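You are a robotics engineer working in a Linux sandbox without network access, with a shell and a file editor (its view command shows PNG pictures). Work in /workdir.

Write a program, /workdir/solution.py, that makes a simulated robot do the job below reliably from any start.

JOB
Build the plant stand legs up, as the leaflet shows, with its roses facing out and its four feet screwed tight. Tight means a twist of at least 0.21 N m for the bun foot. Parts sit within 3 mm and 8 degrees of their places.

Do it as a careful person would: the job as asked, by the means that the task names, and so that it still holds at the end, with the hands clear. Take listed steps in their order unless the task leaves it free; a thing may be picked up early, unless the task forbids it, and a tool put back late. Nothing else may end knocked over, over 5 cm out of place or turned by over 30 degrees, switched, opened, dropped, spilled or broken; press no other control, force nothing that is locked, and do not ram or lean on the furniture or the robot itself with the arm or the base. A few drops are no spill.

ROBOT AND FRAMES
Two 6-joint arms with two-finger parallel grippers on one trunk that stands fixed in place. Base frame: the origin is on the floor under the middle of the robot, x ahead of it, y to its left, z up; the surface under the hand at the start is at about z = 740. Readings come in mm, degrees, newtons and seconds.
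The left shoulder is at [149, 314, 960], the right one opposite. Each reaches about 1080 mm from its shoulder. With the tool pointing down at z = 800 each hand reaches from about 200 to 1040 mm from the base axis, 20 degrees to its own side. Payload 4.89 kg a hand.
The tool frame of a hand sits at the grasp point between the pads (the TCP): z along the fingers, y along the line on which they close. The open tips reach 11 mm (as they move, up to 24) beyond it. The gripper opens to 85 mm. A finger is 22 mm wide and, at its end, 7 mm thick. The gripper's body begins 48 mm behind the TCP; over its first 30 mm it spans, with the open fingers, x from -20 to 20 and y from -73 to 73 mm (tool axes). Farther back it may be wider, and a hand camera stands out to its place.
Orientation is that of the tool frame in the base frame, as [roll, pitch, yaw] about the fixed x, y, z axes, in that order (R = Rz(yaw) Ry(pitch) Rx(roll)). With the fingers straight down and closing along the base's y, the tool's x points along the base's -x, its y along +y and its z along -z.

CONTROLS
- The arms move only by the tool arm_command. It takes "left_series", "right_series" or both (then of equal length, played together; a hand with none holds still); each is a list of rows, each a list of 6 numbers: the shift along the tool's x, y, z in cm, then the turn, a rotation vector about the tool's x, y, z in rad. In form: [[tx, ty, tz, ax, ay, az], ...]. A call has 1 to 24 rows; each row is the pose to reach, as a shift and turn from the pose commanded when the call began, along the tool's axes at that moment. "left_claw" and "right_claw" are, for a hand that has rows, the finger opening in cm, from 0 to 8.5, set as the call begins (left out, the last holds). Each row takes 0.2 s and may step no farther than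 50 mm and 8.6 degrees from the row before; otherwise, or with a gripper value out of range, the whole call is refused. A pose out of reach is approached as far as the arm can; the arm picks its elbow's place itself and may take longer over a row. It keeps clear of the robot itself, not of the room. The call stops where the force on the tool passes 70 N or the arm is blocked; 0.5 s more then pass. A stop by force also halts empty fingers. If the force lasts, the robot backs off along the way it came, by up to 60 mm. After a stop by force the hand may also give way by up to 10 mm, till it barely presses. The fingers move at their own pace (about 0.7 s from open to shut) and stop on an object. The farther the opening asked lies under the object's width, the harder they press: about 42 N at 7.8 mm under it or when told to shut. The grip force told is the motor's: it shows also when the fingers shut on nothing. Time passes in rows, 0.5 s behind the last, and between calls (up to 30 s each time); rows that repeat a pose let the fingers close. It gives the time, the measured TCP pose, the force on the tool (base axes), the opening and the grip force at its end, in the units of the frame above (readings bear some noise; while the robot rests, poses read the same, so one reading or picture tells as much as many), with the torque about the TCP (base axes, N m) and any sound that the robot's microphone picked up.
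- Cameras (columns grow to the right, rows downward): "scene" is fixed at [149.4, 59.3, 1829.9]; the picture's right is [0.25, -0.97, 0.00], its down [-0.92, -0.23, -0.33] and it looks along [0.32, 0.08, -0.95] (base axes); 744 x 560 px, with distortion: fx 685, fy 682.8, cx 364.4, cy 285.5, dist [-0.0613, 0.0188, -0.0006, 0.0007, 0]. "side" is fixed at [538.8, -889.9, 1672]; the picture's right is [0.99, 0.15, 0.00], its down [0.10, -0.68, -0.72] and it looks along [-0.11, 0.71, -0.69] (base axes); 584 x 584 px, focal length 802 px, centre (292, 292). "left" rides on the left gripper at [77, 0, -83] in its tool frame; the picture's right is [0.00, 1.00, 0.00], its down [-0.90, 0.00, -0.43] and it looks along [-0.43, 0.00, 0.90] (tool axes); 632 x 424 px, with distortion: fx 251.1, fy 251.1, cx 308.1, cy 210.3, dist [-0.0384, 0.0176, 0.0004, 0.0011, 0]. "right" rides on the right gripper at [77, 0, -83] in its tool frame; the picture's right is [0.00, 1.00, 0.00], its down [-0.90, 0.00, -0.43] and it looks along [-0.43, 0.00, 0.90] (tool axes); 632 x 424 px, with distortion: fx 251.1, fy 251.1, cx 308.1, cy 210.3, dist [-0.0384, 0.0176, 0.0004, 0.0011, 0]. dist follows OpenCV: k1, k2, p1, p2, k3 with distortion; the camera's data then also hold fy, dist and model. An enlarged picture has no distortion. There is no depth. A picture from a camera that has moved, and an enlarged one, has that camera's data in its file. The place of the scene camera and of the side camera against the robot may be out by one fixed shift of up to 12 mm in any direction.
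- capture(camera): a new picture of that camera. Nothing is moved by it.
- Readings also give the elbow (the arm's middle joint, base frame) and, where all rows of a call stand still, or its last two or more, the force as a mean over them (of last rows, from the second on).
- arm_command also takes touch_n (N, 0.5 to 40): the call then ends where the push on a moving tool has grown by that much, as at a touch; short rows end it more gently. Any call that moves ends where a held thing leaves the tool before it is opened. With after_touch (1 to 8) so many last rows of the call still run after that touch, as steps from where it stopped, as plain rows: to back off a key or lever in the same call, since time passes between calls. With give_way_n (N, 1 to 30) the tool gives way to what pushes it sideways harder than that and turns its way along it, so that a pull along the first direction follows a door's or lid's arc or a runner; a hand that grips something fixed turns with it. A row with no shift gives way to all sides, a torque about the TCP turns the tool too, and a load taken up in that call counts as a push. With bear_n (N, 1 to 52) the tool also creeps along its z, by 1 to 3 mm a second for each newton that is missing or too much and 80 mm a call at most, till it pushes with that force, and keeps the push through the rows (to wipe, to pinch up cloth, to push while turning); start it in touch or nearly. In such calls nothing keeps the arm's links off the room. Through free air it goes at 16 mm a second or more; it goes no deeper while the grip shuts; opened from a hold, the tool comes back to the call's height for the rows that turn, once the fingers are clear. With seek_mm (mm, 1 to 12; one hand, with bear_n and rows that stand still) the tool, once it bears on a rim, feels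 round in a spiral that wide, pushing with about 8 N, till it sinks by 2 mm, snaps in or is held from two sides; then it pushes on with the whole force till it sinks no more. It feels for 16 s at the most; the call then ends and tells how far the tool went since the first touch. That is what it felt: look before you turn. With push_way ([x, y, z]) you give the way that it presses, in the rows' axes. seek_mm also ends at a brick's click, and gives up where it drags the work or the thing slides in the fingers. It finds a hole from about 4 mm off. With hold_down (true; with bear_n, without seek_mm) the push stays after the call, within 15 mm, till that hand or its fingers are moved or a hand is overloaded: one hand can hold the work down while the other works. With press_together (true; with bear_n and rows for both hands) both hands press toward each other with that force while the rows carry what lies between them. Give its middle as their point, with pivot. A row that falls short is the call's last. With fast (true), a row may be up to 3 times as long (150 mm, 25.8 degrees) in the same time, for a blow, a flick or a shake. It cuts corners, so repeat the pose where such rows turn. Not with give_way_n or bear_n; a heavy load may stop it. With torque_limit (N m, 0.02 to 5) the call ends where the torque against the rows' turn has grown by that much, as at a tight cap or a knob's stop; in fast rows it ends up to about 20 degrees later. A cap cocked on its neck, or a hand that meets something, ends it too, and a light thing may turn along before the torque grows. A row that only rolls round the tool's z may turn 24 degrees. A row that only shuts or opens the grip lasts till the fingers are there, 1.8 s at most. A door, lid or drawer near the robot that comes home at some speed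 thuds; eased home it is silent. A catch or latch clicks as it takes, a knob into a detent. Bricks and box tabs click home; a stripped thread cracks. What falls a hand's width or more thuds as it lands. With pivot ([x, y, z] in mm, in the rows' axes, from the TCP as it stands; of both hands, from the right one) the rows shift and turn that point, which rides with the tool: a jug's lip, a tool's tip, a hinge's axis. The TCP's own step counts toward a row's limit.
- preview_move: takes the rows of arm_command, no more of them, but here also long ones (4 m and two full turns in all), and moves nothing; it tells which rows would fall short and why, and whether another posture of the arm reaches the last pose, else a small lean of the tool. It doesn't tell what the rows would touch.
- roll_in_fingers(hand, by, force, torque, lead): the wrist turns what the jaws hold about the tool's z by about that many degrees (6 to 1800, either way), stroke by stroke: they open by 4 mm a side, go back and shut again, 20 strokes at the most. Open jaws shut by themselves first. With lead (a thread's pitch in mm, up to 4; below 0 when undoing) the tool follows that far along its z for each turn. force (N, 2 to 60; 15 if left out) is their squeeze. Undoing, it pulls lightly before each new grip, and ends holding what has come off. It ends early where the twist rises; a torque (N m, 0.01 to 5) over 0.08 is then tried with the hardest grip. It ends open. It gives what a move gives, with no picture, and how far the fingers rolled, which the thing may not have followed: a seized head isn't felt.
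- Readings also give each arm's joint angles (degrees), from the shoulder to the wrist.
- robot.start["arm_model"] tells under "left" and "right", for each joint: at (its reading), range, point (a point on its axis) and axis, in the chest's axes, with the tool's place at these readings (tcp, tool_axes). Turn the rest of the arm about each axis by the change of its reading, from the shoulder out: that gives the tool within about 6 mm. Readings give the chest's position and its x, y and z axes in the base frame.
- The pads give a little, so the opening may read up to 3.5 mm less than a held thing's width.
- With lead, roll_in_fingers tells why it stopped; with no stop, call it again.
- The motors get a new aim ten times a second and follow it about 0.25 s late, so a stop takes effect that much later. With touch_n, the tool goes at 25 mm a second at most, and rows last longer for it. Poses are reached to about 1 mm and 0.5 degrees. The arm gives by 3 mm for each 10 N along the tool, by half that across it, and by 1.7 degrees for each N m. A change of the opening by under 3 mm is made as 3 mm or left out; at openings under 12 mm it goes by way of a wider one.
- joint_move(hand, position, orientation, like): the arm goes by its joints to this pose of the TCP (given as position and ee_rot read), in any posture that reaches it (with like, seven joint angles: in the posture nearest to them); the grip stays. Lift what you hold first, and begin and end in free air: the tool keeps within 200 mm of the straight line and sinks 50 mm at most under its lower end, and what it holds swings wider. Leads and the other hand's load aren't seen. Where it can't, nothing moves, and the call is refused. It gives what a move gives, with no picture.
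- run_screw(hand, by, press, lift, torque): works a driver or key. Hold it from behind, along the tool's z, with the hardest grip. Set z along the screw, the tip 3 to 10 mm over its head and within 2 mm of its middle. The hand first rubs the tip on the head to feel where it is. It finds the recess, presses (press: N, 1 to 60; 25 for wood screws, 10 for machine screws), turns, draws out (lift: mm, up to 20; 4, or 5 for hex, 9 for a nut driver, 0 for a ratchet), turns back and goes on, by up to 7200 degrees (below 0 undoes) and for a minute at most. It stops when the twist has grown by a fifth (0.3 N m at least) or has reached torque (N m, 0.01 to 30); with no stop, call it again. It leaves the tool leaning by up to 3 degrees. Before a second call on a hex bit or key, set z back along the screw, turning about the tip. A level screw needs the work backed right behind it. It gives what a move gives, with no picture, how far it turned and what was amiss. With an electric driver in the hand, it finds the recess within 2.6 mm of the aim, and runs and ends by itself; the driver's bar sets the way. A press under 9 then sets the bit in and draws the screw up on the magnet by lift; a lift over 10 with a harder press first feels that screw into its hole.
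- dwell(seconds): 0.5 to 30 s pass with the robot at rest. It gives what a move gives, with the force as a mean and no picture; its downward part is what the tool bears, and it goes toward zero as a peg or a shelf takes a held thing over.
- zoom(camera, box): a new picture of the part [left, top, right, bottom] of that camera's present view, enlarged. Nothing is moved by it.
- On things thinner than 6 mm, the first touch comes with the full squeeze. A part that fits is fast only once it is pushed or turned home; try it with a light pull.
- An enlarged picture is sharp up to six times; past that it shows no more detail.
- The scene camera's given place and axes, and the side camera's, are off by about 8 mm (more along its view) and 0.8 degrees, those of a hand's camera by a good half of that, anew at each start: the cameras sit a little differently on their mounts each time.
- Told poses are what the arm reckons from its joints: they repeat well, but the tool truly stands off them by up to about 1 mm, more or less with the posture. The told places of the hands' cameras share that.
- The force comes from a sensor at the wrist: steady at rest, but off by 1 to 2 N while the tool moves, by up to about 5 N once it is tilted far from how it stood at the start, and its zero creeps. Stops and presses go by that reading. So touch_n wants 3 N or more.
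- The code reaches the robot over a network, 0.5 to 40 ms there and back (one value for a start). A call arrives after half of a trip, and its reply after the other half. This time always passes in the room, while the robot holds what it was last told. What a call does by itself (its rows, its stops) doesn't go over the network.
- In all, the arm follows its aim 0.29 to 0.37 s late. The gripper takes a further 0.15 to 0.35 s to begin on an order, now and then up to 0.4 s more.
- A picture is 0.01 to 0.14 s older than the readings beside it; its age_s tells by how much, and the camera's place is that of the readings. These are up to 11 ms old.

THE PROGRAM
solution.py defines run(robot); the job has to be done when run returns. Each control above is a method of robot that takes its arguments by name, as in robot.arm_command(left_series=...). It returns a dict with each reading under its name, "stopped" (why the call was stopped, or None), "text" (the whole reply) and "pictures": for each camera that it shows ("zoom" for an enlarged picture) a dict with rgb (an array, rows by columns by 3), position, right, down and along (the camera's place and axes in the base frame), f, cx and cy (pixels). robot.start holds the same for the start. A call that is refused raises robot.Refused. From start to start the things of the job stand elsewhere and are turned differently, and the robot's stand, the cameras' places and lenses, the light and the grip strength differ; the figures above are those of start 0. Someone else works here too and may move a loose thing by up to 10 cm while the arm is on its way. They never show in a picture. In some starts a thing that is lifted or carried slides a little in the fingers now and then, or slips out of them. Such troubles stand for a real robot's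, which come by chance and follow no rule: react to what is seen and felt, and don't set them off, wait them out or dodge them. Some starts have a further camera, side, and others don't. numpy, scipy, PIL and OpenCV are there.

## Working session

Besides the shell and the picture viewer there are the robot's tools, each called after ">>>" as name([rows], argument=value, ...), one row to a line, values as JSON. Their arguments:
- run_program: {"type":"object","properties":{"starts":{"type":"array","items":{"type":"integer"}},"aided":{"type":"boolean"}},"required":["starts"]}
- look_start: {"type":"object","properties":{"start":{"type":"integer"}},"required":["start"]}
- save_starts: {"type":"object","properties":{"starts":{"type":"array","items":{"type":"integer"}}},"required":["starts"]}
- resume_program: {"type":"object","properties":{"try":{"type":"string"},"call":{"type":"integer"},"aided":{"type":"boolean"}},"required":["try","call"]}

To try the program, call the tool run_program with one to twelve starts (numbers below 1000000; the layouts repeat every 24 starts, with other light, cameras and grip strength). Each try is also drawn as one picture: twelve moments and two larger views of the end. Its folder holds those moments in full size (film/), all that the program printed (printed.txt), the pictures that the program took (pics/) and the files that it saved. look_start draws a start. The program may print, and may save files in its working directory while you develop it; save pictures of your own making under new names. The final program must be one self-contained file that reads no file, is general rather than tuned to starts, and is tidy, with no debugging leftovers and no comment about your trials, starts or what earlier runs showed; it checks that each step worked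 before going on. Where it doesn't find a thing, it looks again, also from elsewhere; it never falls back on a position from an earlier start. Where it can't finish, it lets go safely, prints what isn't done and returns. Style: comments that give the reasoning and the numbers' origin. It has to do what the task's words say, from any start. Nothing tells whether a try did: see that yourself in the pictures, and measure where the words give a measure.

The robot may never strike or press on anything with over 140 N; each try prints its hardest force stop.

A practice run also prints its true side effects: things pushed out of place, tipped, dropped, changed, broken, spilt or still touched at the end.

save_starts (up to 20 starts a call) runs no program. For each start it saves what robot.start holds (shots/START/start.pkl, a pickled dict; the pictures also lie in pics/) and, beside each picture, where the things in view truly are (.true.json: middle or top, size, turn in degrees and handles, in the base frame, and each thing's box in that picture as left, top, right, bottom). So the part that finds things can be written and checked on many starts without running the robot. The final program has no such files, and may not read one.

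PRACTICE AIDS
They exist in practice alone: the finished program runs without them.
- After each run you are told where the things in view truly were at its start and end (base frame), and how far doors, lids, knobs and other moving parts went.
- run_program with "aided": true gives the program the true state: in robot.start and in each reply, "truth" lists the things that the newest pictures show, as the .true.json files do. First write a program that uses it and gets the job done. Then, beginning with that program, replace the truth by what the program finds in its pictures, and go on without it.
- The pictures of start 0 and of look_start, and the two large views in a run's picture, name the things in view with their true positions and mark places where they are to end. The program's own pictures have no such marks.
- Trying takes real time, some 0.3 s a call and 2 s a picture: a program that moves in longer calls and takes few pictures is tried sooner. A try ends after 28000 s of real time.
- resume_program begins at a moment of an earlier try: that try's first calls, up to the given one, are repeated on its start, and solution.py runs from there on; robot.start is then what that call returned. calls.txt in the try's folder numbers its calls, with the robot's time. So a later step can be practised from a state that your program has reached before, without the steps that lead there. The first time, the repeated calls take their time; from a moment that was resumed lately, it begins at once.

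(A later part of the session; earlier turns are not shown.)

View /workdir/pics/all2.png

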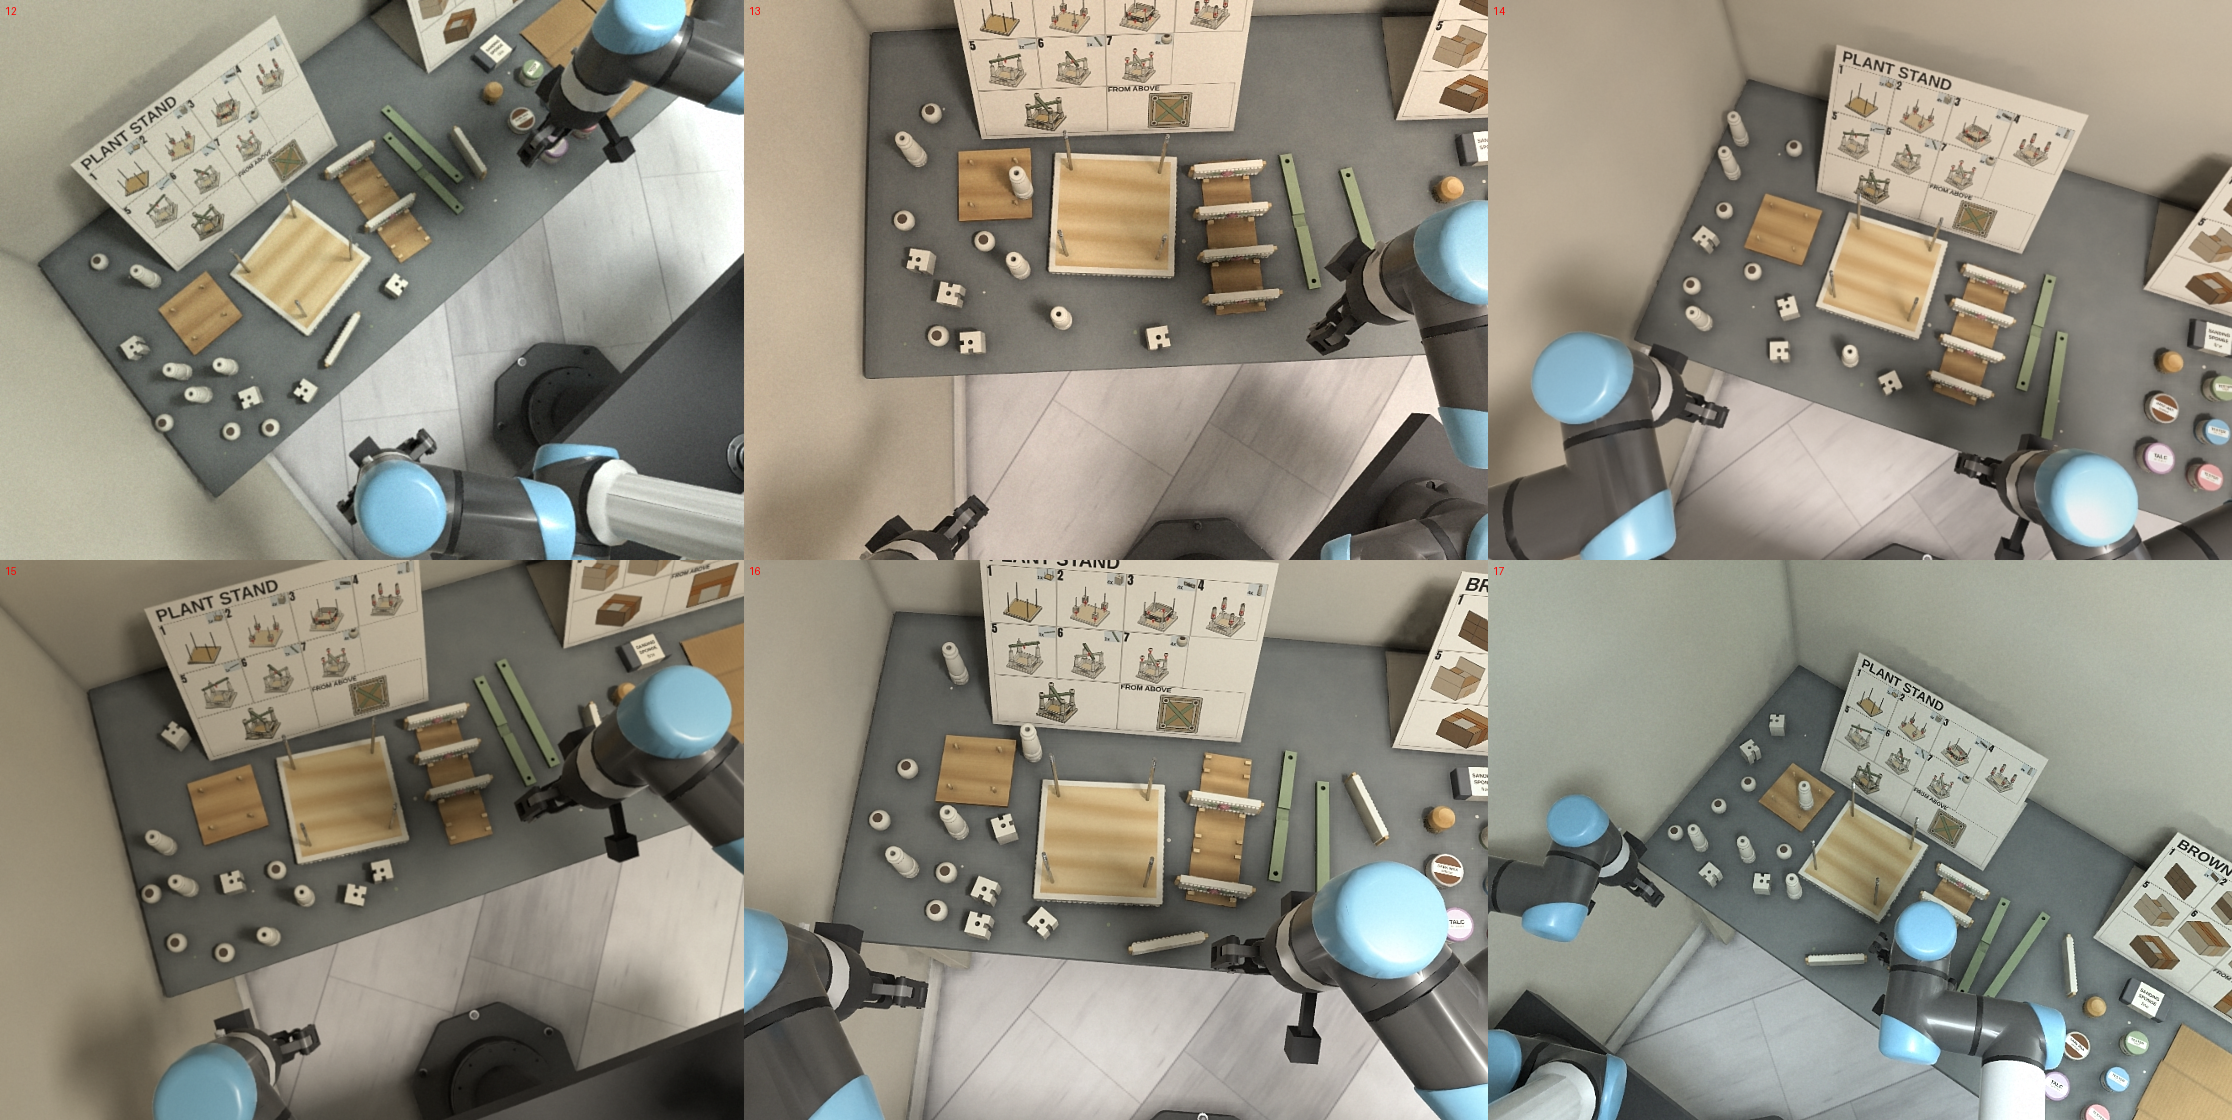

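View /workdir/pics/all3.png

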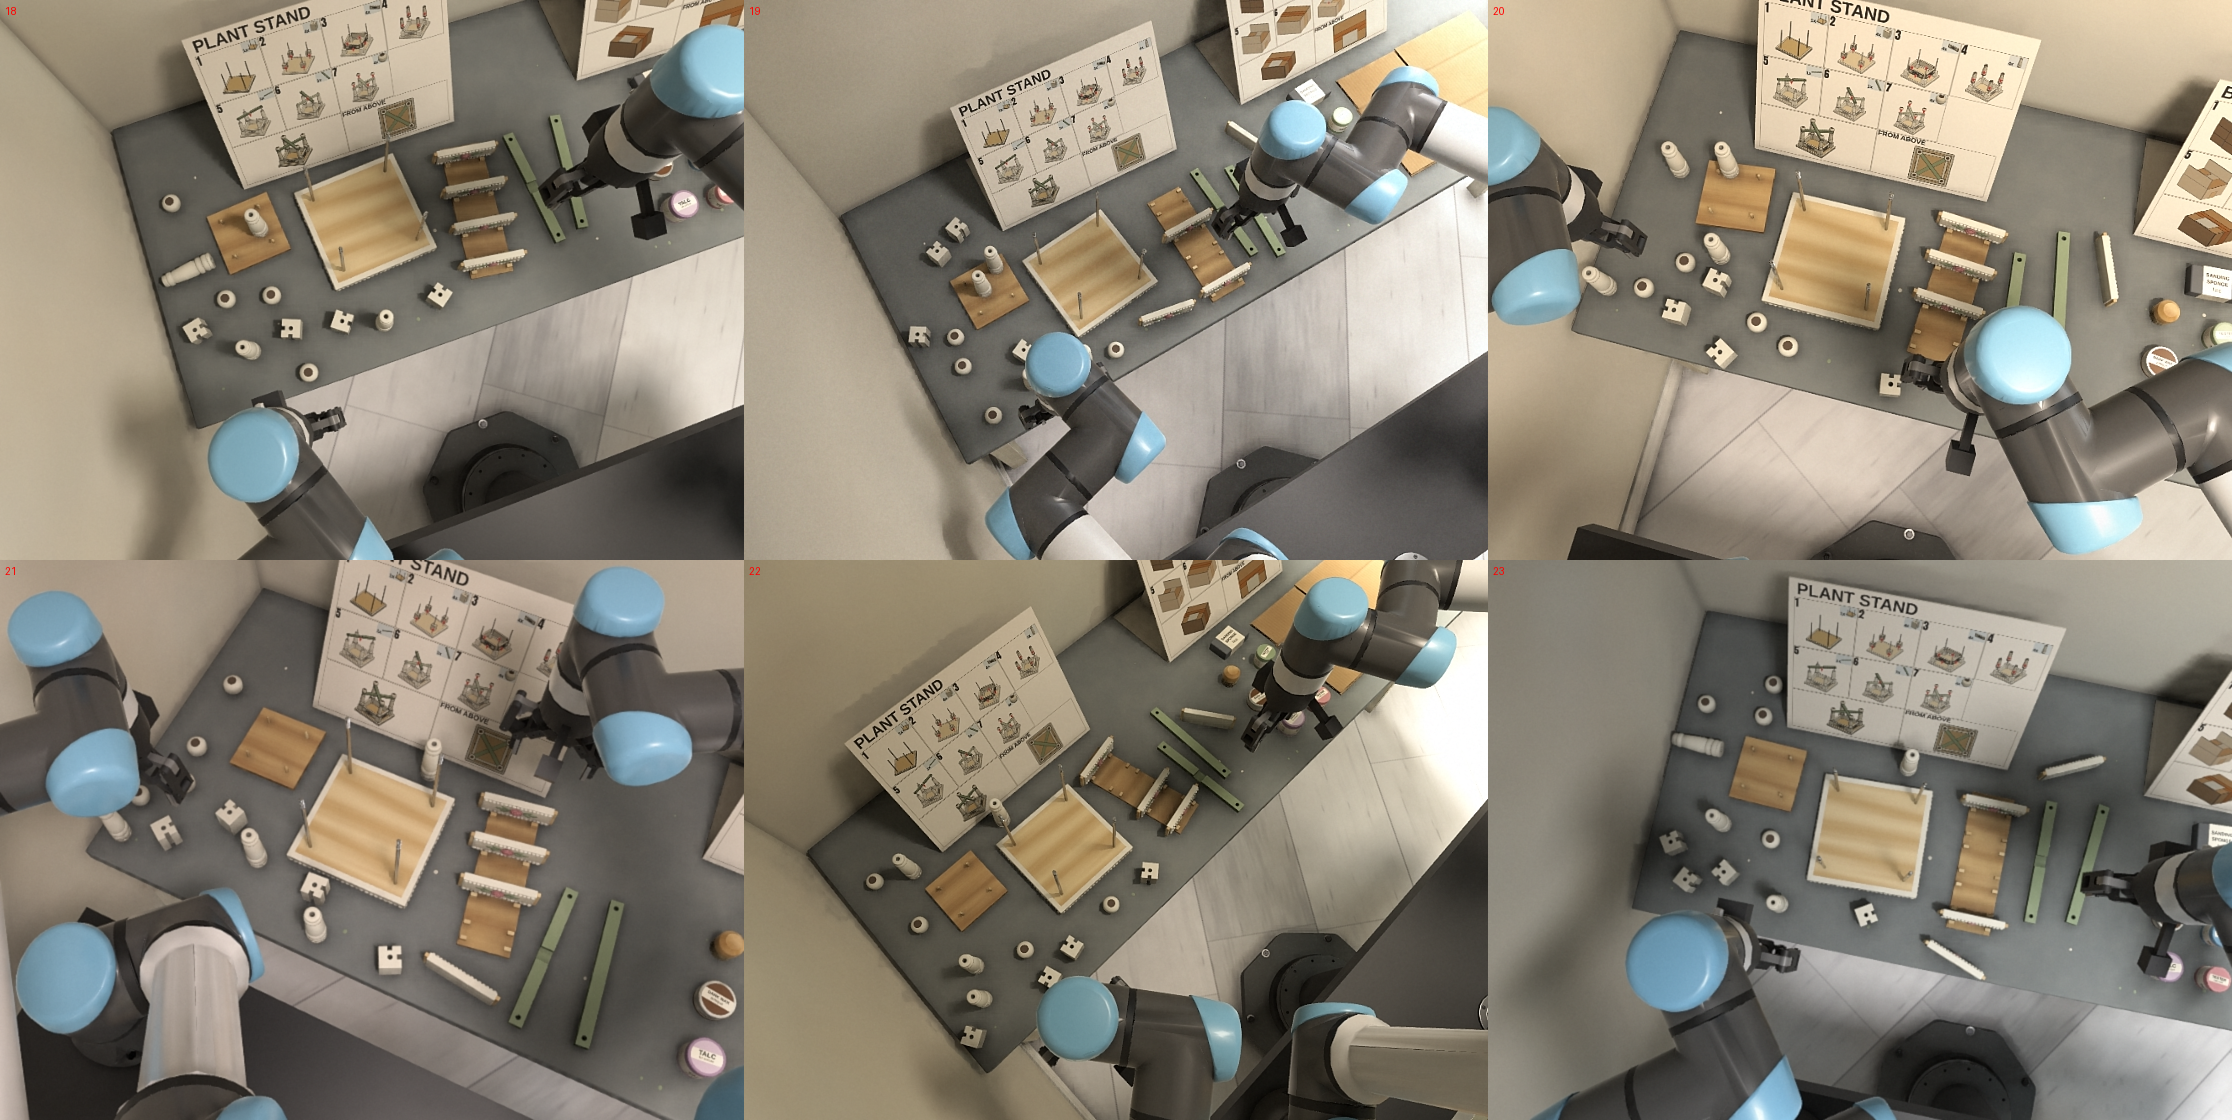

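```bash
cd /workdir; cat > solution.py <<'EOF'
import numpy as np
from PIL import Image
def run(robot):
    def z(cam, box, name):
        r = robot.zoom(camera=cam, box=box)
        p = r["pictures"]["zoom"]
        print(name, p["rgb"].shape, {k:v for k,v in p.items() if k!="rgb"}, list(r))
        Image.fromarray(p["rgb"]).save(name+".png")
    z("scene",[255,0,575,220],"leaf_all")
    z("scene",[260,25,400,130],"leaf_a")
    z("scene",[400,40,560,150],"leaf_b")
    z("scene",[260,75,400,190],"leaf_c")
    z("scene",[380,100,520,210],"leaf_d")
    z("scene",[180,310,320,420],"blocks")
    z("scene",[265,170,445,350],"top")
    z("scene",[400,240,640,440],"rack")
    z("scene",[110,170,300,330],"legs")
    print(robot.start["text"])
    print([x for x in dir(robot) if not x.startswith("_")])
EOF
```

```text
(no output)
```

>>> run_program(starts=[7], aided=true)

```text
start 7: the program ran to its end; ended at 2 s after 9 calls; force stops 0; side effects: none; picture: runs/005_start7/film.png
truly, at the start (base frame, mm): stand top middle [743.0, -389.0, 828.0], turned -56.0 degrees; corner block middle [868.0, -36.0, 760.0], turned 58.0 degrees; rose apron middle [478.0, -409.0, 766.0], turned -133.0 degrees; turned leg middle [689.0, -114.0, 787.0], turned 20.0 degrees; corner block middle [634.0, -168.0, 760.0], turned 40.0 degrees; rose apron middle [471.0, -340.0, 760.0], turned -131.0 degrees; turned leg middle [916.0, -120.0, 787.0], turned 28.0 degrees; corner block middle [859.0, -187.0, 760.0], turned 83.0 degrees; rose apron middle [581.0, -504.0, 766.0], turned -133.0 degrees; turned leg middle [1107.0, -293.0, 787.0], turned 63.0 degrees; corner block middle [704.0, -180.0, 760.0], turned -61.0 degrees; rose apron middle [596.0, -301.0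, 760.0], turned -123.0 degrees; turned leg middle [1043.0, -234.0, 787.0], turned 136.0 degrees; cross rail middle [484.0, -551.0, 746.0], turned -45.0 degrees; cross rail middle [397.0, -617.0, 746.0], turned -16.0 degrees; bun foot middle [955.0, -187.0, 753.0], turned 27.0 degrees
truly, at the end (base frame, mm): stand top middle [743.0, -389.0, 828.0], turned -56.0 degrees; corner block middle [868.0, -36.0, 760.0], turned 58.0 degrees; rose apron middle [478.0, -409.0, 766.0], turned -133.0 degrees; turned leg middle [689.0, -114.0, 787.0], turned 20.0 degrees; corner block middle [634.0, -168.0, 760.0], turned 40.0 degrees; rose apron middle [471.0, -340.0, 760.0], turned -131.0 degrees; turned leg middle [916.0, -120.0, 787.0], turned 28.0 degrees; corner block middle [859.0, -187.0, 760.0], turned 83.0 degrees; rose apron middle [581.0, -504.0, 766.0], turned -133.0 degrees; turned leg middle [1107.0, -293.0, 787.0], turned 63.0 degrees; corner block middle [704.0, -180.0, 760.0], turned -61.0 degrees; rose apron middle [596.0, -301.0, 760.0], turned -123.0 degrees; turned leg middle [1043.0, -234.0, 787.0], turned 136.0 degrees; cross rail middle [484.0, -551.0, 746.0], turned -45.0 degrees; cross rail middle [397.0, -617.0, 746.0], turned -16.0 degrees; bun foot middle [955.0, -187.0, 753.0], turned 27.0 degrees
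ped', 'text', '4.83 times; it has an f, cx and cy of its own', 'truth', 'pictures']
leaf_d (564, 744, 3) {'position': array([ 558.2, -271.2, 1851.2]), 'right': array([-0.5611, -0.8278,  0.    ]), 'down': array([-0.8156,  0.5528, -0.1709]), 'along': array([ 0.1415, -0.0959, -0.9853]), 'f': 3425.2, 'cx': -63.8, 'cy': 947.7, 'age_s': 0.051} ['stopped', 'text', '5.06 times; it has an f, cx and cy of its own', 'truth', 'pictures']
blocks (564, 744, 3) {'position': array([ 558.2, -271.2, 1851.2]), 'right': array([-0.5611, -0.8278,  0.    ]), 'down': array([-0.8156,  0.5528, -0.1709]), 'along': array([ 0.1415, -0.0959, -0.9853]), 'f': 3430.4, 'cx': 955.2, 'cy': -124.5, 'age_s': 0.044} ['stopped', 'text', '5.07 times; it has an f, cx and cy of its own', 'truth', 'pictures']
top (564, 744, 3) {'position': array([ 558.2, -271.2, 1851.2]), 'right': array([-0.5611, -0.8278,  0.    ]), 'down': array([-0.8156,  0.5528, -0.1709]), 'along': array([ 0.1415, -0.0959, -0.9853]), 'f': 2110.1, 'cx': 401.5, 'cy': 362.0, 'age_s': 0.044} ['stopped', 'text', '3.12 times; it has an f, cx and cy of its own', 'truth', 'pictures']
rack (564, 744, 3) {'position': array([ 558.2, -271.2, 1851.2]), 'right': array([-0.5611, -0.8278,  0.    ]), 'down': array([-0.8156,  0.5528, -0.1709]), 'along': array([ 0.1415, -0.0959, -0.9853]), 'f': 1882.0, 'cx': -65.4, 'cy': 127.8, 'age_s': 0.044} ['stopped', 'text', '2.78 times; it has an f, cx and cy of its own', 'truth', 'pictures']
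legs (564, 744, 3) {'position': array([ 558.2, -271.2, 1851.2]), 'right': array([-0.5611, -0.8278,  0.    ]), 'down': array([-0.8156,  0.5528, -0.1709]), 'along': array([ 0.1415, -0.0959, -0.9853]), 'f': 2355.9, 'cx': 931.5, 'cy': 407.2, 'age_s': 0.034} ['stopped', 'text', '3.48 times; it has an f, cx and cy of its own', 'truth', 'pictures']
time: 0.0
left_position: [560.0, -27.7, 1042.7]
left_ee_rot: [-179.9, 0.0, -179.8]
left_ft_force: [0.0, 0.0, 0.0]
left_torque: [0.0, 0.0, 0.0]
left_opening: 85.1
left_finger_force: 0.0
left_joint angles: [30.3, 23.7, 0.0, 75.8, 99.5, 89.9, 30.5]
left_elbow: [204.0, 328.0, 1349.0]
right_position: [443.5, -531.4, 1015.7]
right_ee_rot: [180.0, 0.0, 180.0]
right_ft_force: [0.0, 0.0, 0.0]
right_torque: [0.0, 0.0, 0.0]
right_opening: 85.1
right_finger_force: 0.0
right_joint angles: [-35.8, -13.4, 0.0, 120.5, 107.2, 90.0, -35.8]
right_elbow: [-16.1, -357.0, 1373.0]
chest position: [-0.0, 0.1, 960.0]
chest axes: [[1.0, 0.0002, 0.0], [-0.0002, 1.0, 0.0], [0.0, 0.0, 1.0]]
['Refused', 'start']
```

```bash
cd /workdir; ls runs/005_start7; python3 -c "
from PIL import Image
im=Image.new('RGB',(744*2,564*2))
for i,n in enumerate('abcd'):
    im.paste(Image.open(f'runs/005_start7/leaf_{n}.png'),((i%2)*744,(i//2)*564))
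im.save('pics/leaf.png')
im=Image.new('RGB',(744*2,564*2))
for i,n in enumerate(['blocks','top','rack','legs']):
    im.paste(Image.open(f'runs/005_start7/{n}.png'),((i%2)*744,(i//2)*564))
im.save('pics/parts.png')
"
```

```text
blocks.png
calls.txt
film
film.png
leaf_a.png
leaf_all.png
leaf_b.png
leaf_c.png
leaf_d.png
legs.png
pics
printed.txt
rack.png
solution.py
top.png
```

View /workdir/pics/leaf.png

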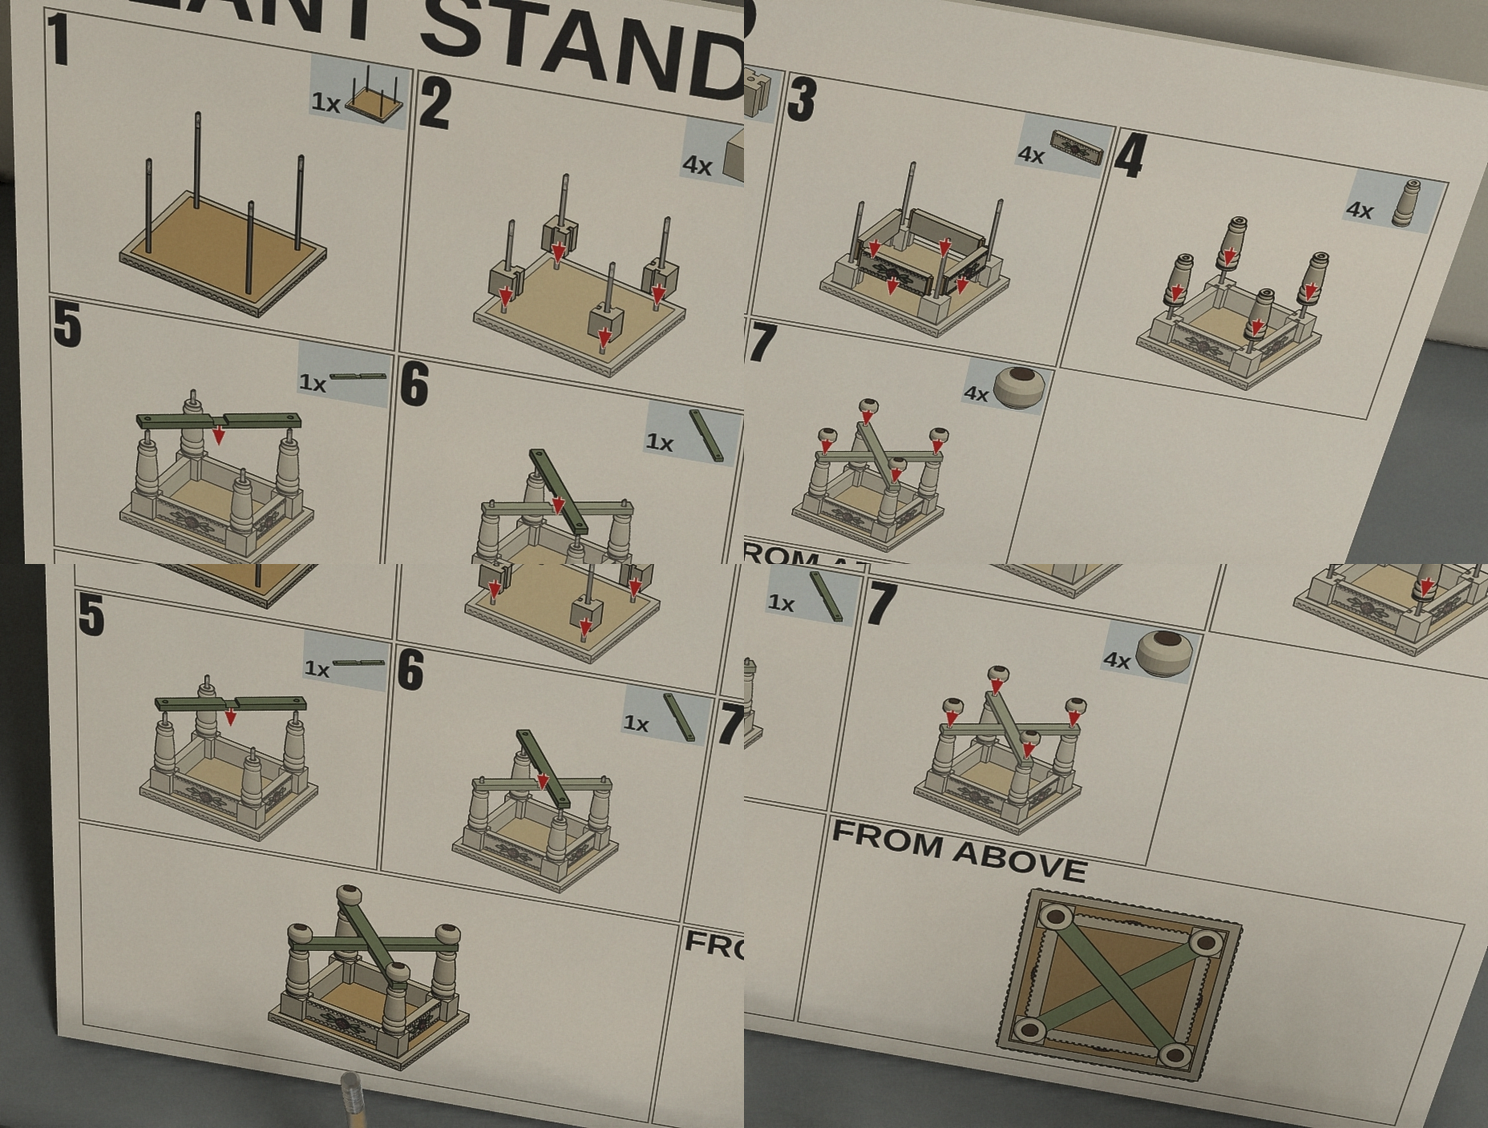

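View /workdir/pics/parts.png

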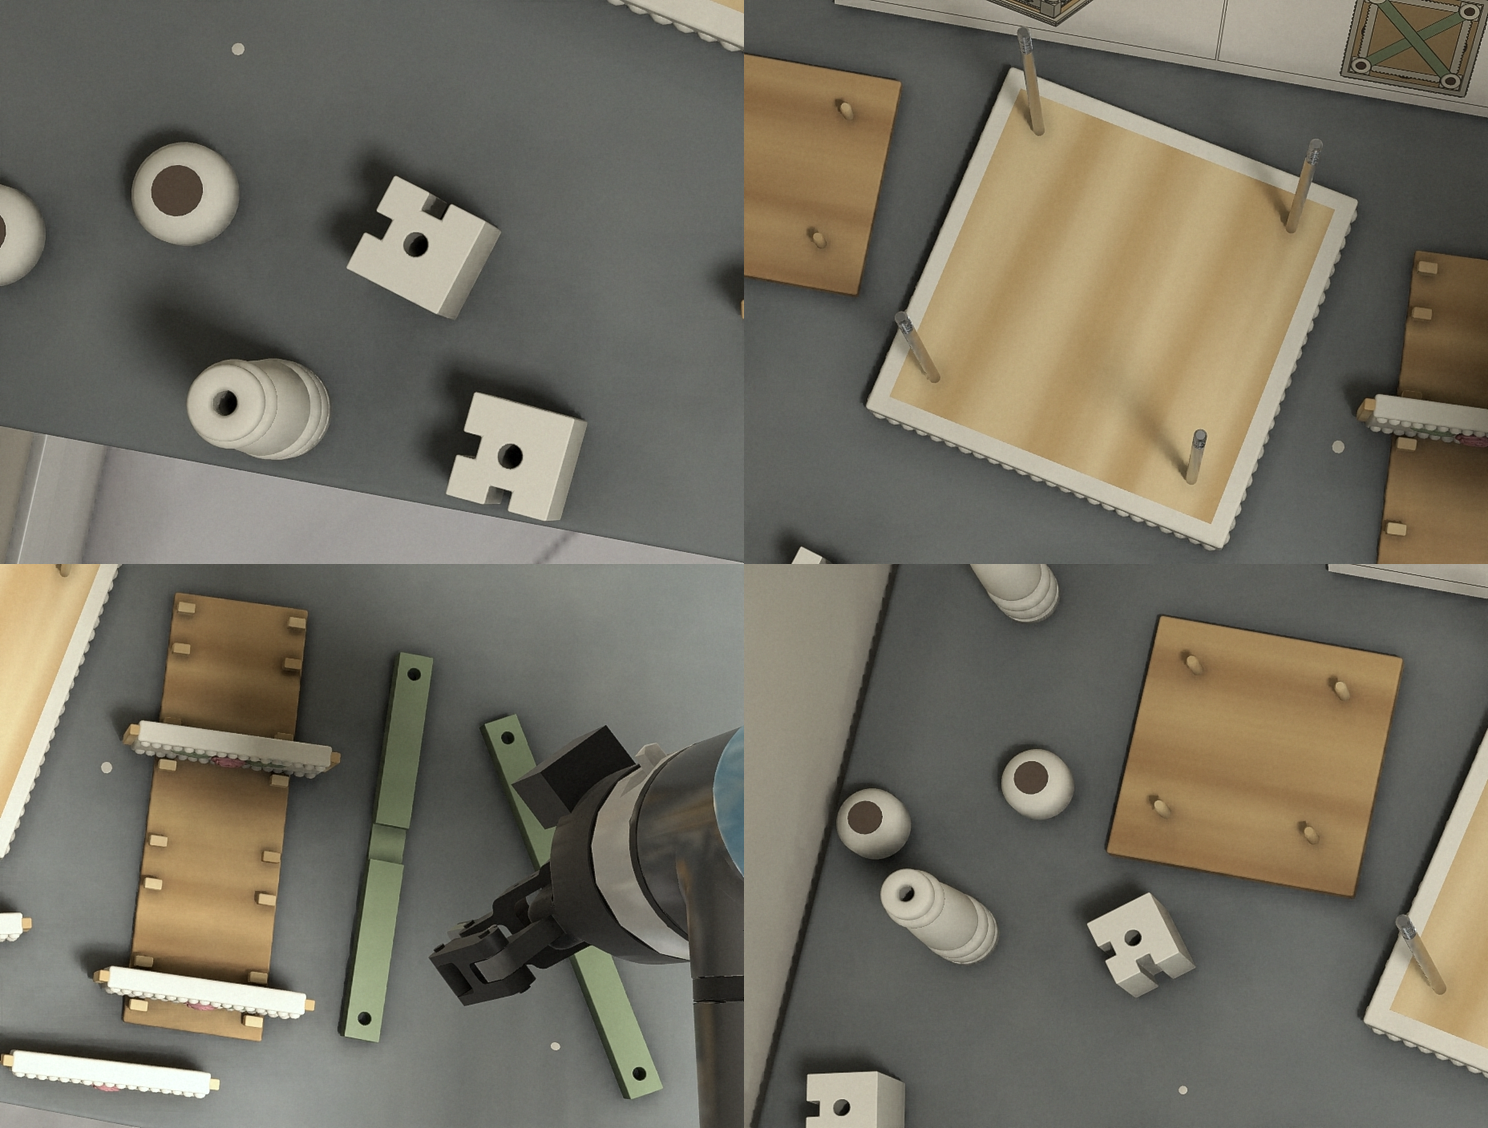

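```bash
cd /workdir; cat > /tmp/t.py <<'EOF'
import json,glob,numpy as np
for s in range(24):
    th={}
    for f in glob.glob(f'shots/{s}/pics/*.true.json'):
        d=json.load(open(f))
        for t in d['things']:
            th[(t['name'],tuple(t['centre']))]=t
    if not th: print(s,'none'); continue
    keys=set(k for t in th.values() for k in t)
    top=[t for t in th.values() if t['name']=='stand top'][0]
    print(s,len(th),'top',top['centre'],top['yaw'],top['size'], keys-{'name','centre','size','yaw','tilt','foot_top_z','box'})
    for n in ['corner block','rose apron','turned leg','cross rail','bun foot']:
        print('   ',n,' | '.join(f"{t['centre'][0]:.0f},{t['centre'][1]:.0f},{t['centre'][2]:.0f}"+(f" T{t['tilt']}" if t['tilt'] else '') for t in th.values() if t['name']==n))
EOF
python3 /tmp/t.py
```

```text
0 16 top [419.0, 171.0, 828.0] 179.0 [200.0, 200.0, 175.0] set()
    corner block 246,26,760 | 322,337,760 | 468,532,760 | 265,511,760
    rose apron 249,155,760 | 375,-10,766 | 445,-10,766 | 511,-271,760
    turned leg 266,370,787 | 465,321,796 | 380,487,787 | 592,550,787
    cross rail 504,-123,746 | 398,-185,746 T180
    bun foot 314,427,753
1 16 top [729.0, -416.0, 828.0] -134.0 [200.0, 200.0, 175.0] set()
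    corner block 727,-199,760 | 551,-377,760 | 646,-287,760 | 821,-523,760
    rose apron 427,-511,760 | 581,-537,766 | 405,-707,760 | 683,-634,766
    turned leg 992,-200,787 | 1037,-166,787 | 894,-309,796 | 679,-230,787
    cross rail 597,-705,746 | 485,-663,746 T180
    bun foot 823,-144,753
2 none
3 16 top [743.0, -497.0, 828.0] -136.0 [200.0, 200.0, 175.0] set()
    corner block 856,-196,760 | 727,-219,760 | 767,-327,760 | 917,-232,760
    rose apron 557,-745,760 | 499,-506,760 | 619,-671,766 | 675,-713,766
    turned leg 1057,-426,787 | 1045,-273,787 | 624,-373,787 | 952,-268,787
    cross rail 398,-796,746 | 465,-731,746 T180
    bun foot 825,-125,753
4 16 top [758.0, 234.0, 828.0] 1.0 [200.0, 200.0, 175.0] set()
    corner block 552,432,760 | 558,484,760 | 636,448,760 | 604,319,760
    rose apron 578,242,760 | 761,-220,760 | 757,-41,760 | 777,52,766
    turned leg 932,458,754 T93 | 613,392,787 | 704,433,787 | 633,589,787
    cross rail 626,-83,746 | 708,-138,746 T180
    bun foot 670,528,753
5 16 top [702.0, 240.0, 828.0] -88.0 [200.0, 200.0, 175.0] set()
    corner block 503,253,760 | 624,451,760 | 562,390,760 | 505,323,760
    rose apron 491,37,760 | 640,60,766 | 708,48,766 | 777,35,766
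    turned leg 705,380,787 | 517,475,787 | 714,475,796 | 881,521,787
    cross rail 727,-68,746 | 729,-152,746 T180
    bun foot 744,595,753
6 16 top [727.0, 359.0, 828.0] -87.0 [200.0, 200.0, 175.0] set()
    corner block 684,586,760 | 542,547,760 | 568,380,760 | 963,615,760
    rose apron 547,264,760 | 693,131,766 | 763,134,766 | 833,137,766
    turned leg 846,508,796 | 768,675,754 T93 | 703,710,787 | 598,541,787
    cross rail 743,22,746 | 721,-75,746 T180
    bun foot 868,690,753
7 16 top [743.0, -389.0, 828.0] -56.0 [200.0, 200.0, 175.0] set()
    corner block 868,-36,760 | 634,-168,760 | 859,-187,760 | 704,-180,760
    rose apron 478,-409,766 | 471,-340,760 | 581,-504,766 | 596,-301,760
    turned leg 689,-114,787 | 916,-120,787 | 1107,-293,787 | 1043,-234,787
    cross rail 484,-551,746 | 397,-617,746 T180
    bun foot 955,-187,753
8 16 top [692.0, 179.0, 828.0] 174.0 [200.0, 200.0, 175.0] set()
    corner block 537,276,760 | 864,512,760 | 545,147,760 | 655,440,760
    rose apron 559,-54,760 | 675,-10,766 | 745,-10,766 | 923,-67,760
    turned leg 602,421,787 | 676,375,787 | 621,531,787 | 919,491,787
    cross rail 738,-124,746 | 783,-211,746 T180
    bun foot 567,340,753
9 16 top [749.0, -469.0, 828.0] -139.0 [200.0, 200.0, 175.0] set()
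    corner block 621,-380,760 | 972,-268,760 | 1127,-368,760 | 787,-301,760
    rose apron 348,-702,760 | 407,-505,760 | 584,-606,766 | 622,-665,766
    turned leg 929,-230,787 | 818,-198,787 | 863,-155,787 | 705,-268,787
    cross rail 488,-676,746 | 456,-725,746 T180
    bun foot 856,-255,753
10 16 top [704.0, -285.0, 828.0] 52.0 [200.0, 200.0, 175.0] set()
    corner block 859,-52,760 | 892,-358,760 | 975,-47,760 | 846,-204,760
    rose apron 485,-372,760 | 366,-591,760 | 646,-500,766 | 689,-555,766
    turned leg 1063,-287,787 | 797,-80,787 | 922,-13,787 | 744,-105,787
    cross rail 637,-673,746 | 489,-611,746 T180
    bun foot 873,46,753
11 16 top [733.0, 226.0, 828.0] -92.0 [200.0, 200.0, 175.0] set()
    corner block 532,414,760 | 587,274,760 | 579,331,760 | 588,411,760
    rose apron 551,153,760 | 782,-218,760 | 754,27,766 | 824,24,766
    turned leg 735,553,787 | 815,561,787 | 689,438,787 | 659,367,787
    cross rail 685,-79,746 | 712,-126,746 T180
    bun foot 562,514,753
12 16 top [735.0, 386.0, 828.0] -79.0 [200.0, 200.0, 175.0] set()
    corner block 597,619,760 | 539,531,760 | 580,271,760 | 815,731,760
    rose apron 569,417,760 | 698,181,766 | 694,-32,760 | 837,167,766
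    turned leg 906,628,787 | 661,686,787 | 720,690,787 | 669,616,787
    cross rail 726,66,746 | 776,23,746 T180
    bun foot 530,626,753
13 16 top [728.0, -469.0, 828.0] -140.0 [200.0, 200.0, 175.0] set()
    corner block 747,-165,760 | 825,-196,760 | 898,-202,760 | 540,-366,760
    rose apron 485,-502,766 | 537,-549,766 | 589,-597,766 | 640,-644,766
    turned leg 1034,-322,787 | 670,-287,787 | 862,-399,796 | 775,-301,787
    cross rail 498,-667,746 | 404,-722,746 T180
    bun foot 849,-295,753
14 16 top [764.0, 333.0, 828.0] -90.0 [200.0, 200.0, 175.0] set()
    corner block 642,477,760 | 561,464,760 | 569,259,760 | 720,675,760
    rose apron 603,141,766 | 673,139,766 | 743,137,766 | 813,135,766
    turned leg 570,621,787 | 591,341,787 | 951,696,787 | 875,684,787
    cross rail 747,29,746 | 646,-27,746 T180
    bun foot 627,668,753
15 16 top [737.0, 198.0, 828.0] -96.0 [200.0, 200.0, 175.0] set()
    corner block 648,422,760 | 562,229,760 | 588,173,760 | 940,448,760
    rose apron 704,-285,760 | 686,-4,766 | 756,-8,766 | 826,-12,766
    turned leg 666,500,787 | 540,388,787 | 750,517,787 | 587,311,787
    cross rail 770,-129,746 | 790,-183,746 T180
    bun foot 648,345,753
16 16 top [685.0, 279.0, 828.0] -88.0 [200.0, 200.0, 175.0] set()
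    corner block 532,452,760 | 586,449,760 | 544,356,760 | 689,432,760
    rose apron 619,99,766 | 530,166,760 | 759,87,766 | 772,-146,760
    turned leg 686,508,787 | 966,548,787 | 831,405,787 | 616,578,787
    cross rail 755,-12,746 | 704,-77,746 T180
    bun foot 783,607,753
17 16 top [767.0, 180.0, 828.0] -88.0 [200.0, 200.0, 175.0] set()
    corner block 923,521,760 | 556,420,760 | 601,319,760 | 834,529,760
    rose apron 558,104,760 | 808,-287,760 | 765,-21,766 | 835,-18,766
    turned leg 803,354,796 | 636,386,787 | 600,485,787 | 627,257,787
    cross rail 748,-124,746 | 766,-190,746 T180
    bun foot 686,327,753
18 16 top [706.0, 188.0, 828.0] -86.0 [200.0, 200.0, 175.0] set()
    corner block 528,111,760 | 609,533,760 | 540,287,760 | 557,375,760
    rose apron 555,-1,766 | 625,-10,766 | 694,-20,766 | 764,-29,766
    turned leg 546,455,787 | 721,521,754 T93 | 517,217,787 | 753,375,796
    cross rail 665,-133,746 | 674,-208,746 T180
    bun foot 628,391,753
19 16 top [714.0, 195.0, 828.0] -84.0 [200.0, 200.0, 175.0] set()
    corner block 761,556,760 | 629,391,760 | 928,388,760 | 899,445,760
    rose apron 554,-29,766 | 801,-258,760 | 694,-29,766 | 556,107,760
    turned leg 571,406,787 | 818,356,796 | 785,400,796 | 558,296,787
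    cross rail 690,-118,746 | 660,-178,746 T180
    bun foot 666,509,753
20 16 top [672.0, 290.0, 828.0] -90.0 [200.0, 200.0, 175.0] set()
    corner block 582,468,760 | 518,518,760 | 486,151,760 | 470,426,760
    rose apron 763,-160,760 | 637,90,766 | 707,84,766 | 777,78,766
    turned leg 768,596,787 | 534,650,787 | 785,507,796 | 633,479,787
    cross rail 645,-18,746 | 702,-93,746 T180
    bun foot 545,586,753
21 16 top [472.0, 240.0, 828.0] -90.0 [200.0, 200.0, 175.0] set()
    corner block 391,446,760 | 339,272,760 | 286,126,760 | 324,526,760
    rose apron 305,23,760 | 450,22,766 | 520,33,766 | 589,44,766
    turned leg 604,197,787 | 351,381,787 | 299,600,787 | 282,243,787
    cross rail 391,-76,746 | 402,-158,746 T180
    bun foot 483,566,753
22 16 top [722.0, 340.0, 828.0] -90.0 [200.0, 200.0, 175.0] set()
    corner block 561,711,760 | 556,470,760 | 542,538,760 | 559,257,760
    rose apron 607,112,766 | 675,128,766 | 723,-93,760 | 811,161,766
    turned leg 602,657,787 | 897,600,787 | 661,627,787 | 857,393,787
    cross rail 639,19,746 | 712,-26,746 T180
    bun foot 567,356,753
23 16 top [617.0, 386.0, 828.0] -88.0 [200.0, 200.0, 175.0] set()
    corner block 497,627,760 | 530,733,760 | 470,692,760 | 473,365,760
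    rose apron 501,180,766 | 428,197,760 | 813,48,760 | 711,177,766
    turned leg 461,522,787 | 756,342,787 | 585,657,787 | 722,737,754 T93
    cross rail 631,72,746 | 644,-14,746 T180
    bun foot 864,621,753
```

View /workdir/runs/005_start7/film.png

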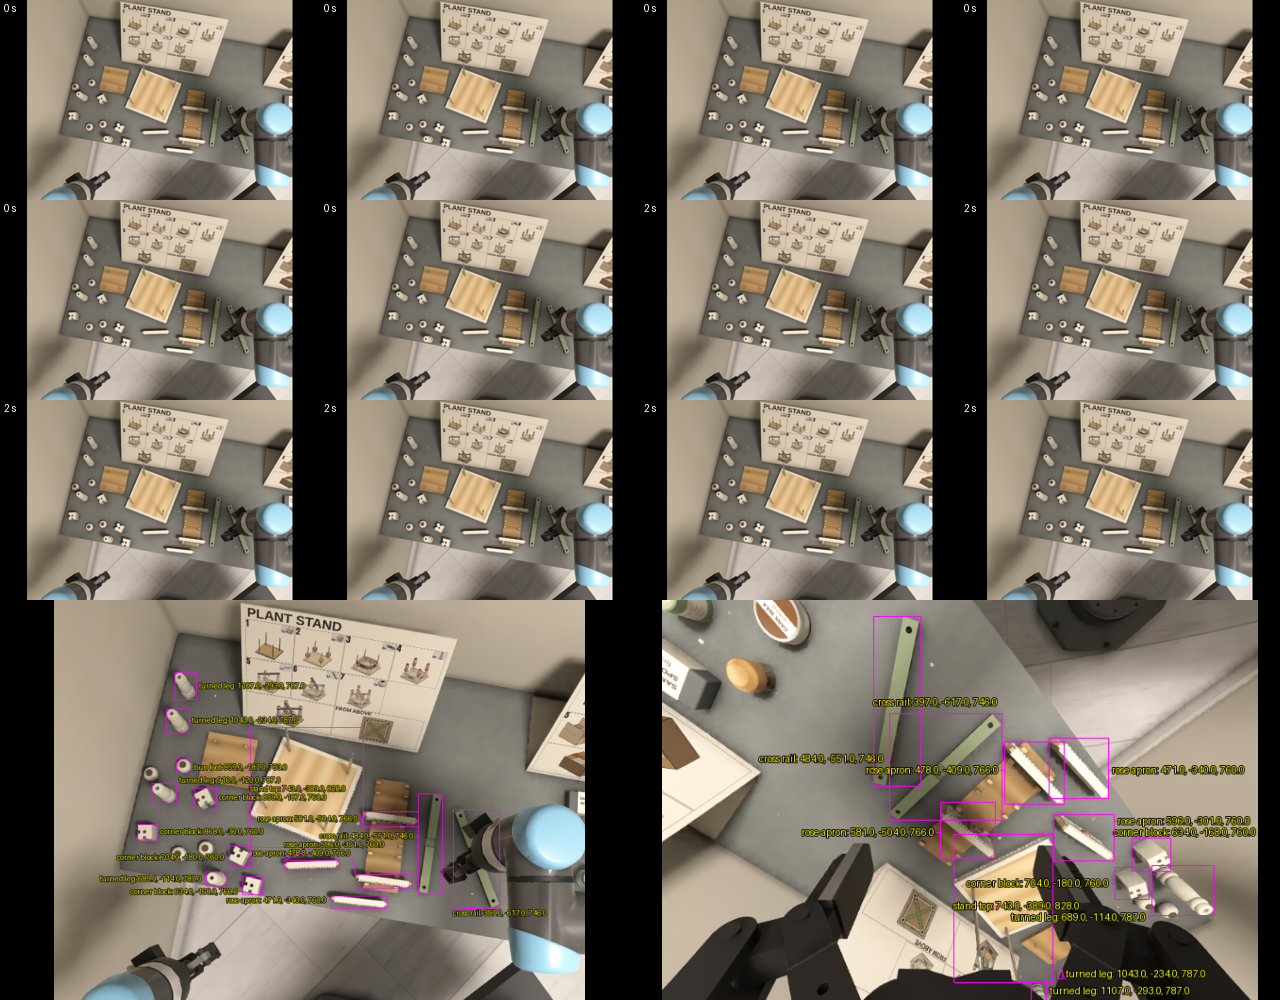

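```bash
mkdir -p /workdir/dev; cd /workdir; cat > dev/basic.py <<'EOF'
import time, pickle
import numpy as np
from PIL import Image
from scipy.spatial.transform import Rotation as Rot
def pose(r,h):
    T=np.eye(4); T[:3,:3]=Rot.from_euler('xyz',r[h+'_ee_rot'],degrees=True).as_matrix(); T[:3,3]=r[h+'_position']; return T
def down(p,az=180,tilt=0):
    # az: direction of tool x (camera side); tilt>0 leans the hand toward the camera side
    T=np.eye(4); T[:3,:3]=(Rot.from_euler('z',az,degrees=True)*Rot.from_euler('y',tilt,degrees=True)*Rot.from_euler('x',180,degrees=True)).as_matrix(); T[:3,3]=p; return T
class B:
    def __init__(s,robot): s.robot=robot; s.r=dict(robot.start); s.n=0; s.shots=[]
    def call(s,name,show=False,**k):
        t=time.time(); r=getattr(s.robot,name)(**k); s.r.update(r)
        print(name,{a:b for a,b in k.items() if 'series' not in a},'real %.2f'%(time.time()-t),'t',s.r.get('time'),'stopped',r['stopped'],list(r.get('pictures',{})))
        if show: print(r['text'])
        return r
    def move(s,h,T,step=40,show=False,claw=None,**k):
        while True:
            T0=pose(s.r,h); D=np.linalg.inv(T0)@T; rv=Rot.from_matrix(D[:3,:3]).as_rotvec()
            n=max(1,int(np.ceil(max(np.linalg.norm(D[:3,3])/step,np.degrees(np.linalg.norm(rv))/8))))
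            rows=[list(D[:3,3]/10*i/n)+list(rv*i/n) for i in range(1,min(n,24)+1)]
            kk={h+'_series':[[float(x) for x in r] for r in rows]}
            if claw is not None: kk[h+'_claw']=claw/10
            r=s.call('arm_command',show=show,**kk,**k)
            if n<=24 or r['stopped']: break
        E=np.linalg.inv(T)@pose(s.r,h); print('   err',E[:3,3].round(2),np.degrees(Rot.from_matrix(E[:3,:3]).as_rotvec()).round(2),s.r[h+'_joint angles'],'F',s.r[h+'_ft_force'])
        return r
    def pic(s,cam,name,box=None):
        r=s.call('capture',camera=cam) if box is None else s.call('zoom',camera=cam,box=[float(b) for b in box])
        p=list(r['pictures'].values())[0]
        Image.fromarray(p['rgb']).save(name+'.png')
        pickle.dump((p,{k:v for k,v in s.r.items() if k not in('pictures',)}),open(name+'.pkl','wb'))
        return p
    def zoomat(s,cam,name,X,k=4):
        p=s.robot.start['pictures'][cam]
        if cam in('left','right'):
            T=pose(s.r,cam); c=T[:3,:3]@[77,0,-83]+T[:3,3]; ax=T[:3,:3]@np.array([[0,1,0],[-.9025,0,-.4309],[-.4309,0,.9025]]).T
        else: c=p['position']; ax=np.c_[p['right'],p['down'],p['along']]
        q=(np.array(X)-c)@ax; u=p['cx']+p['f']*q[0]/q[2]; v=p['cy']+p['f']*q[1]/q[2]
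        H,W=p['rgb'].shape[:2]; w=W/k/2; h=H/k/2
        u=np.clip(u,w,W-w); v=np.clip(v,h,H-h)
        return s.pic(cam,name,[u-w,v-h,u+w,v+h])
EOF
cat dev/basic.py > solution.py; cat >> solution.py <<'EOF'
def run(robot):
    b=B(robot)
    b.move('left',down([560,460,900]),show=True)
    b.move('left',down([560,460,900]))
    r=b.call('capture',show=True,camera='left')
    b.pic('left','a0')
    b.zoomat('left','block_a',[561,464,780],4)
    b.zoomat('left','block_b',[642,477,780],4)
    b.zoomat('left','leg_a',[591,341,800],3)
    b.move('right',down([640,130,880]))
    b.pic('right','a1')
    b.zoomat('right','apron_a',[603,190,785],5)
    b.zoomat('right','apron_b',[673,139,770],2)
    b.zoomat('right','rail_a',[747,29,752],3)
    b.zoomat('right','rod_a',[692,261,900],3)
    b.move('right',down([640,130,1000]))
    b.move('left',down([560,460,1000]))
    b.move('left',down([560,330,1000],az=270))
    b.move('right',down([560,0,1000],az=180))
    b.zoomat('side','grip_side',[530,0,1080],3)
    b.zoomat('side','grip_side2',[560,330,1080],3)
    b.zoomat('scene','grip_top',[560,300,1080],3)
    print(b.call('preview_move',left_series=[[0,0,10,0,0,0],[0,-80,10,0,0,0]])['text'])
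    r=b.call('dwell',show=True,seconds=0.5)
    print({k:v for k,v in r.items() if k!='truth'})
EOF
```

```text
(no output)
```

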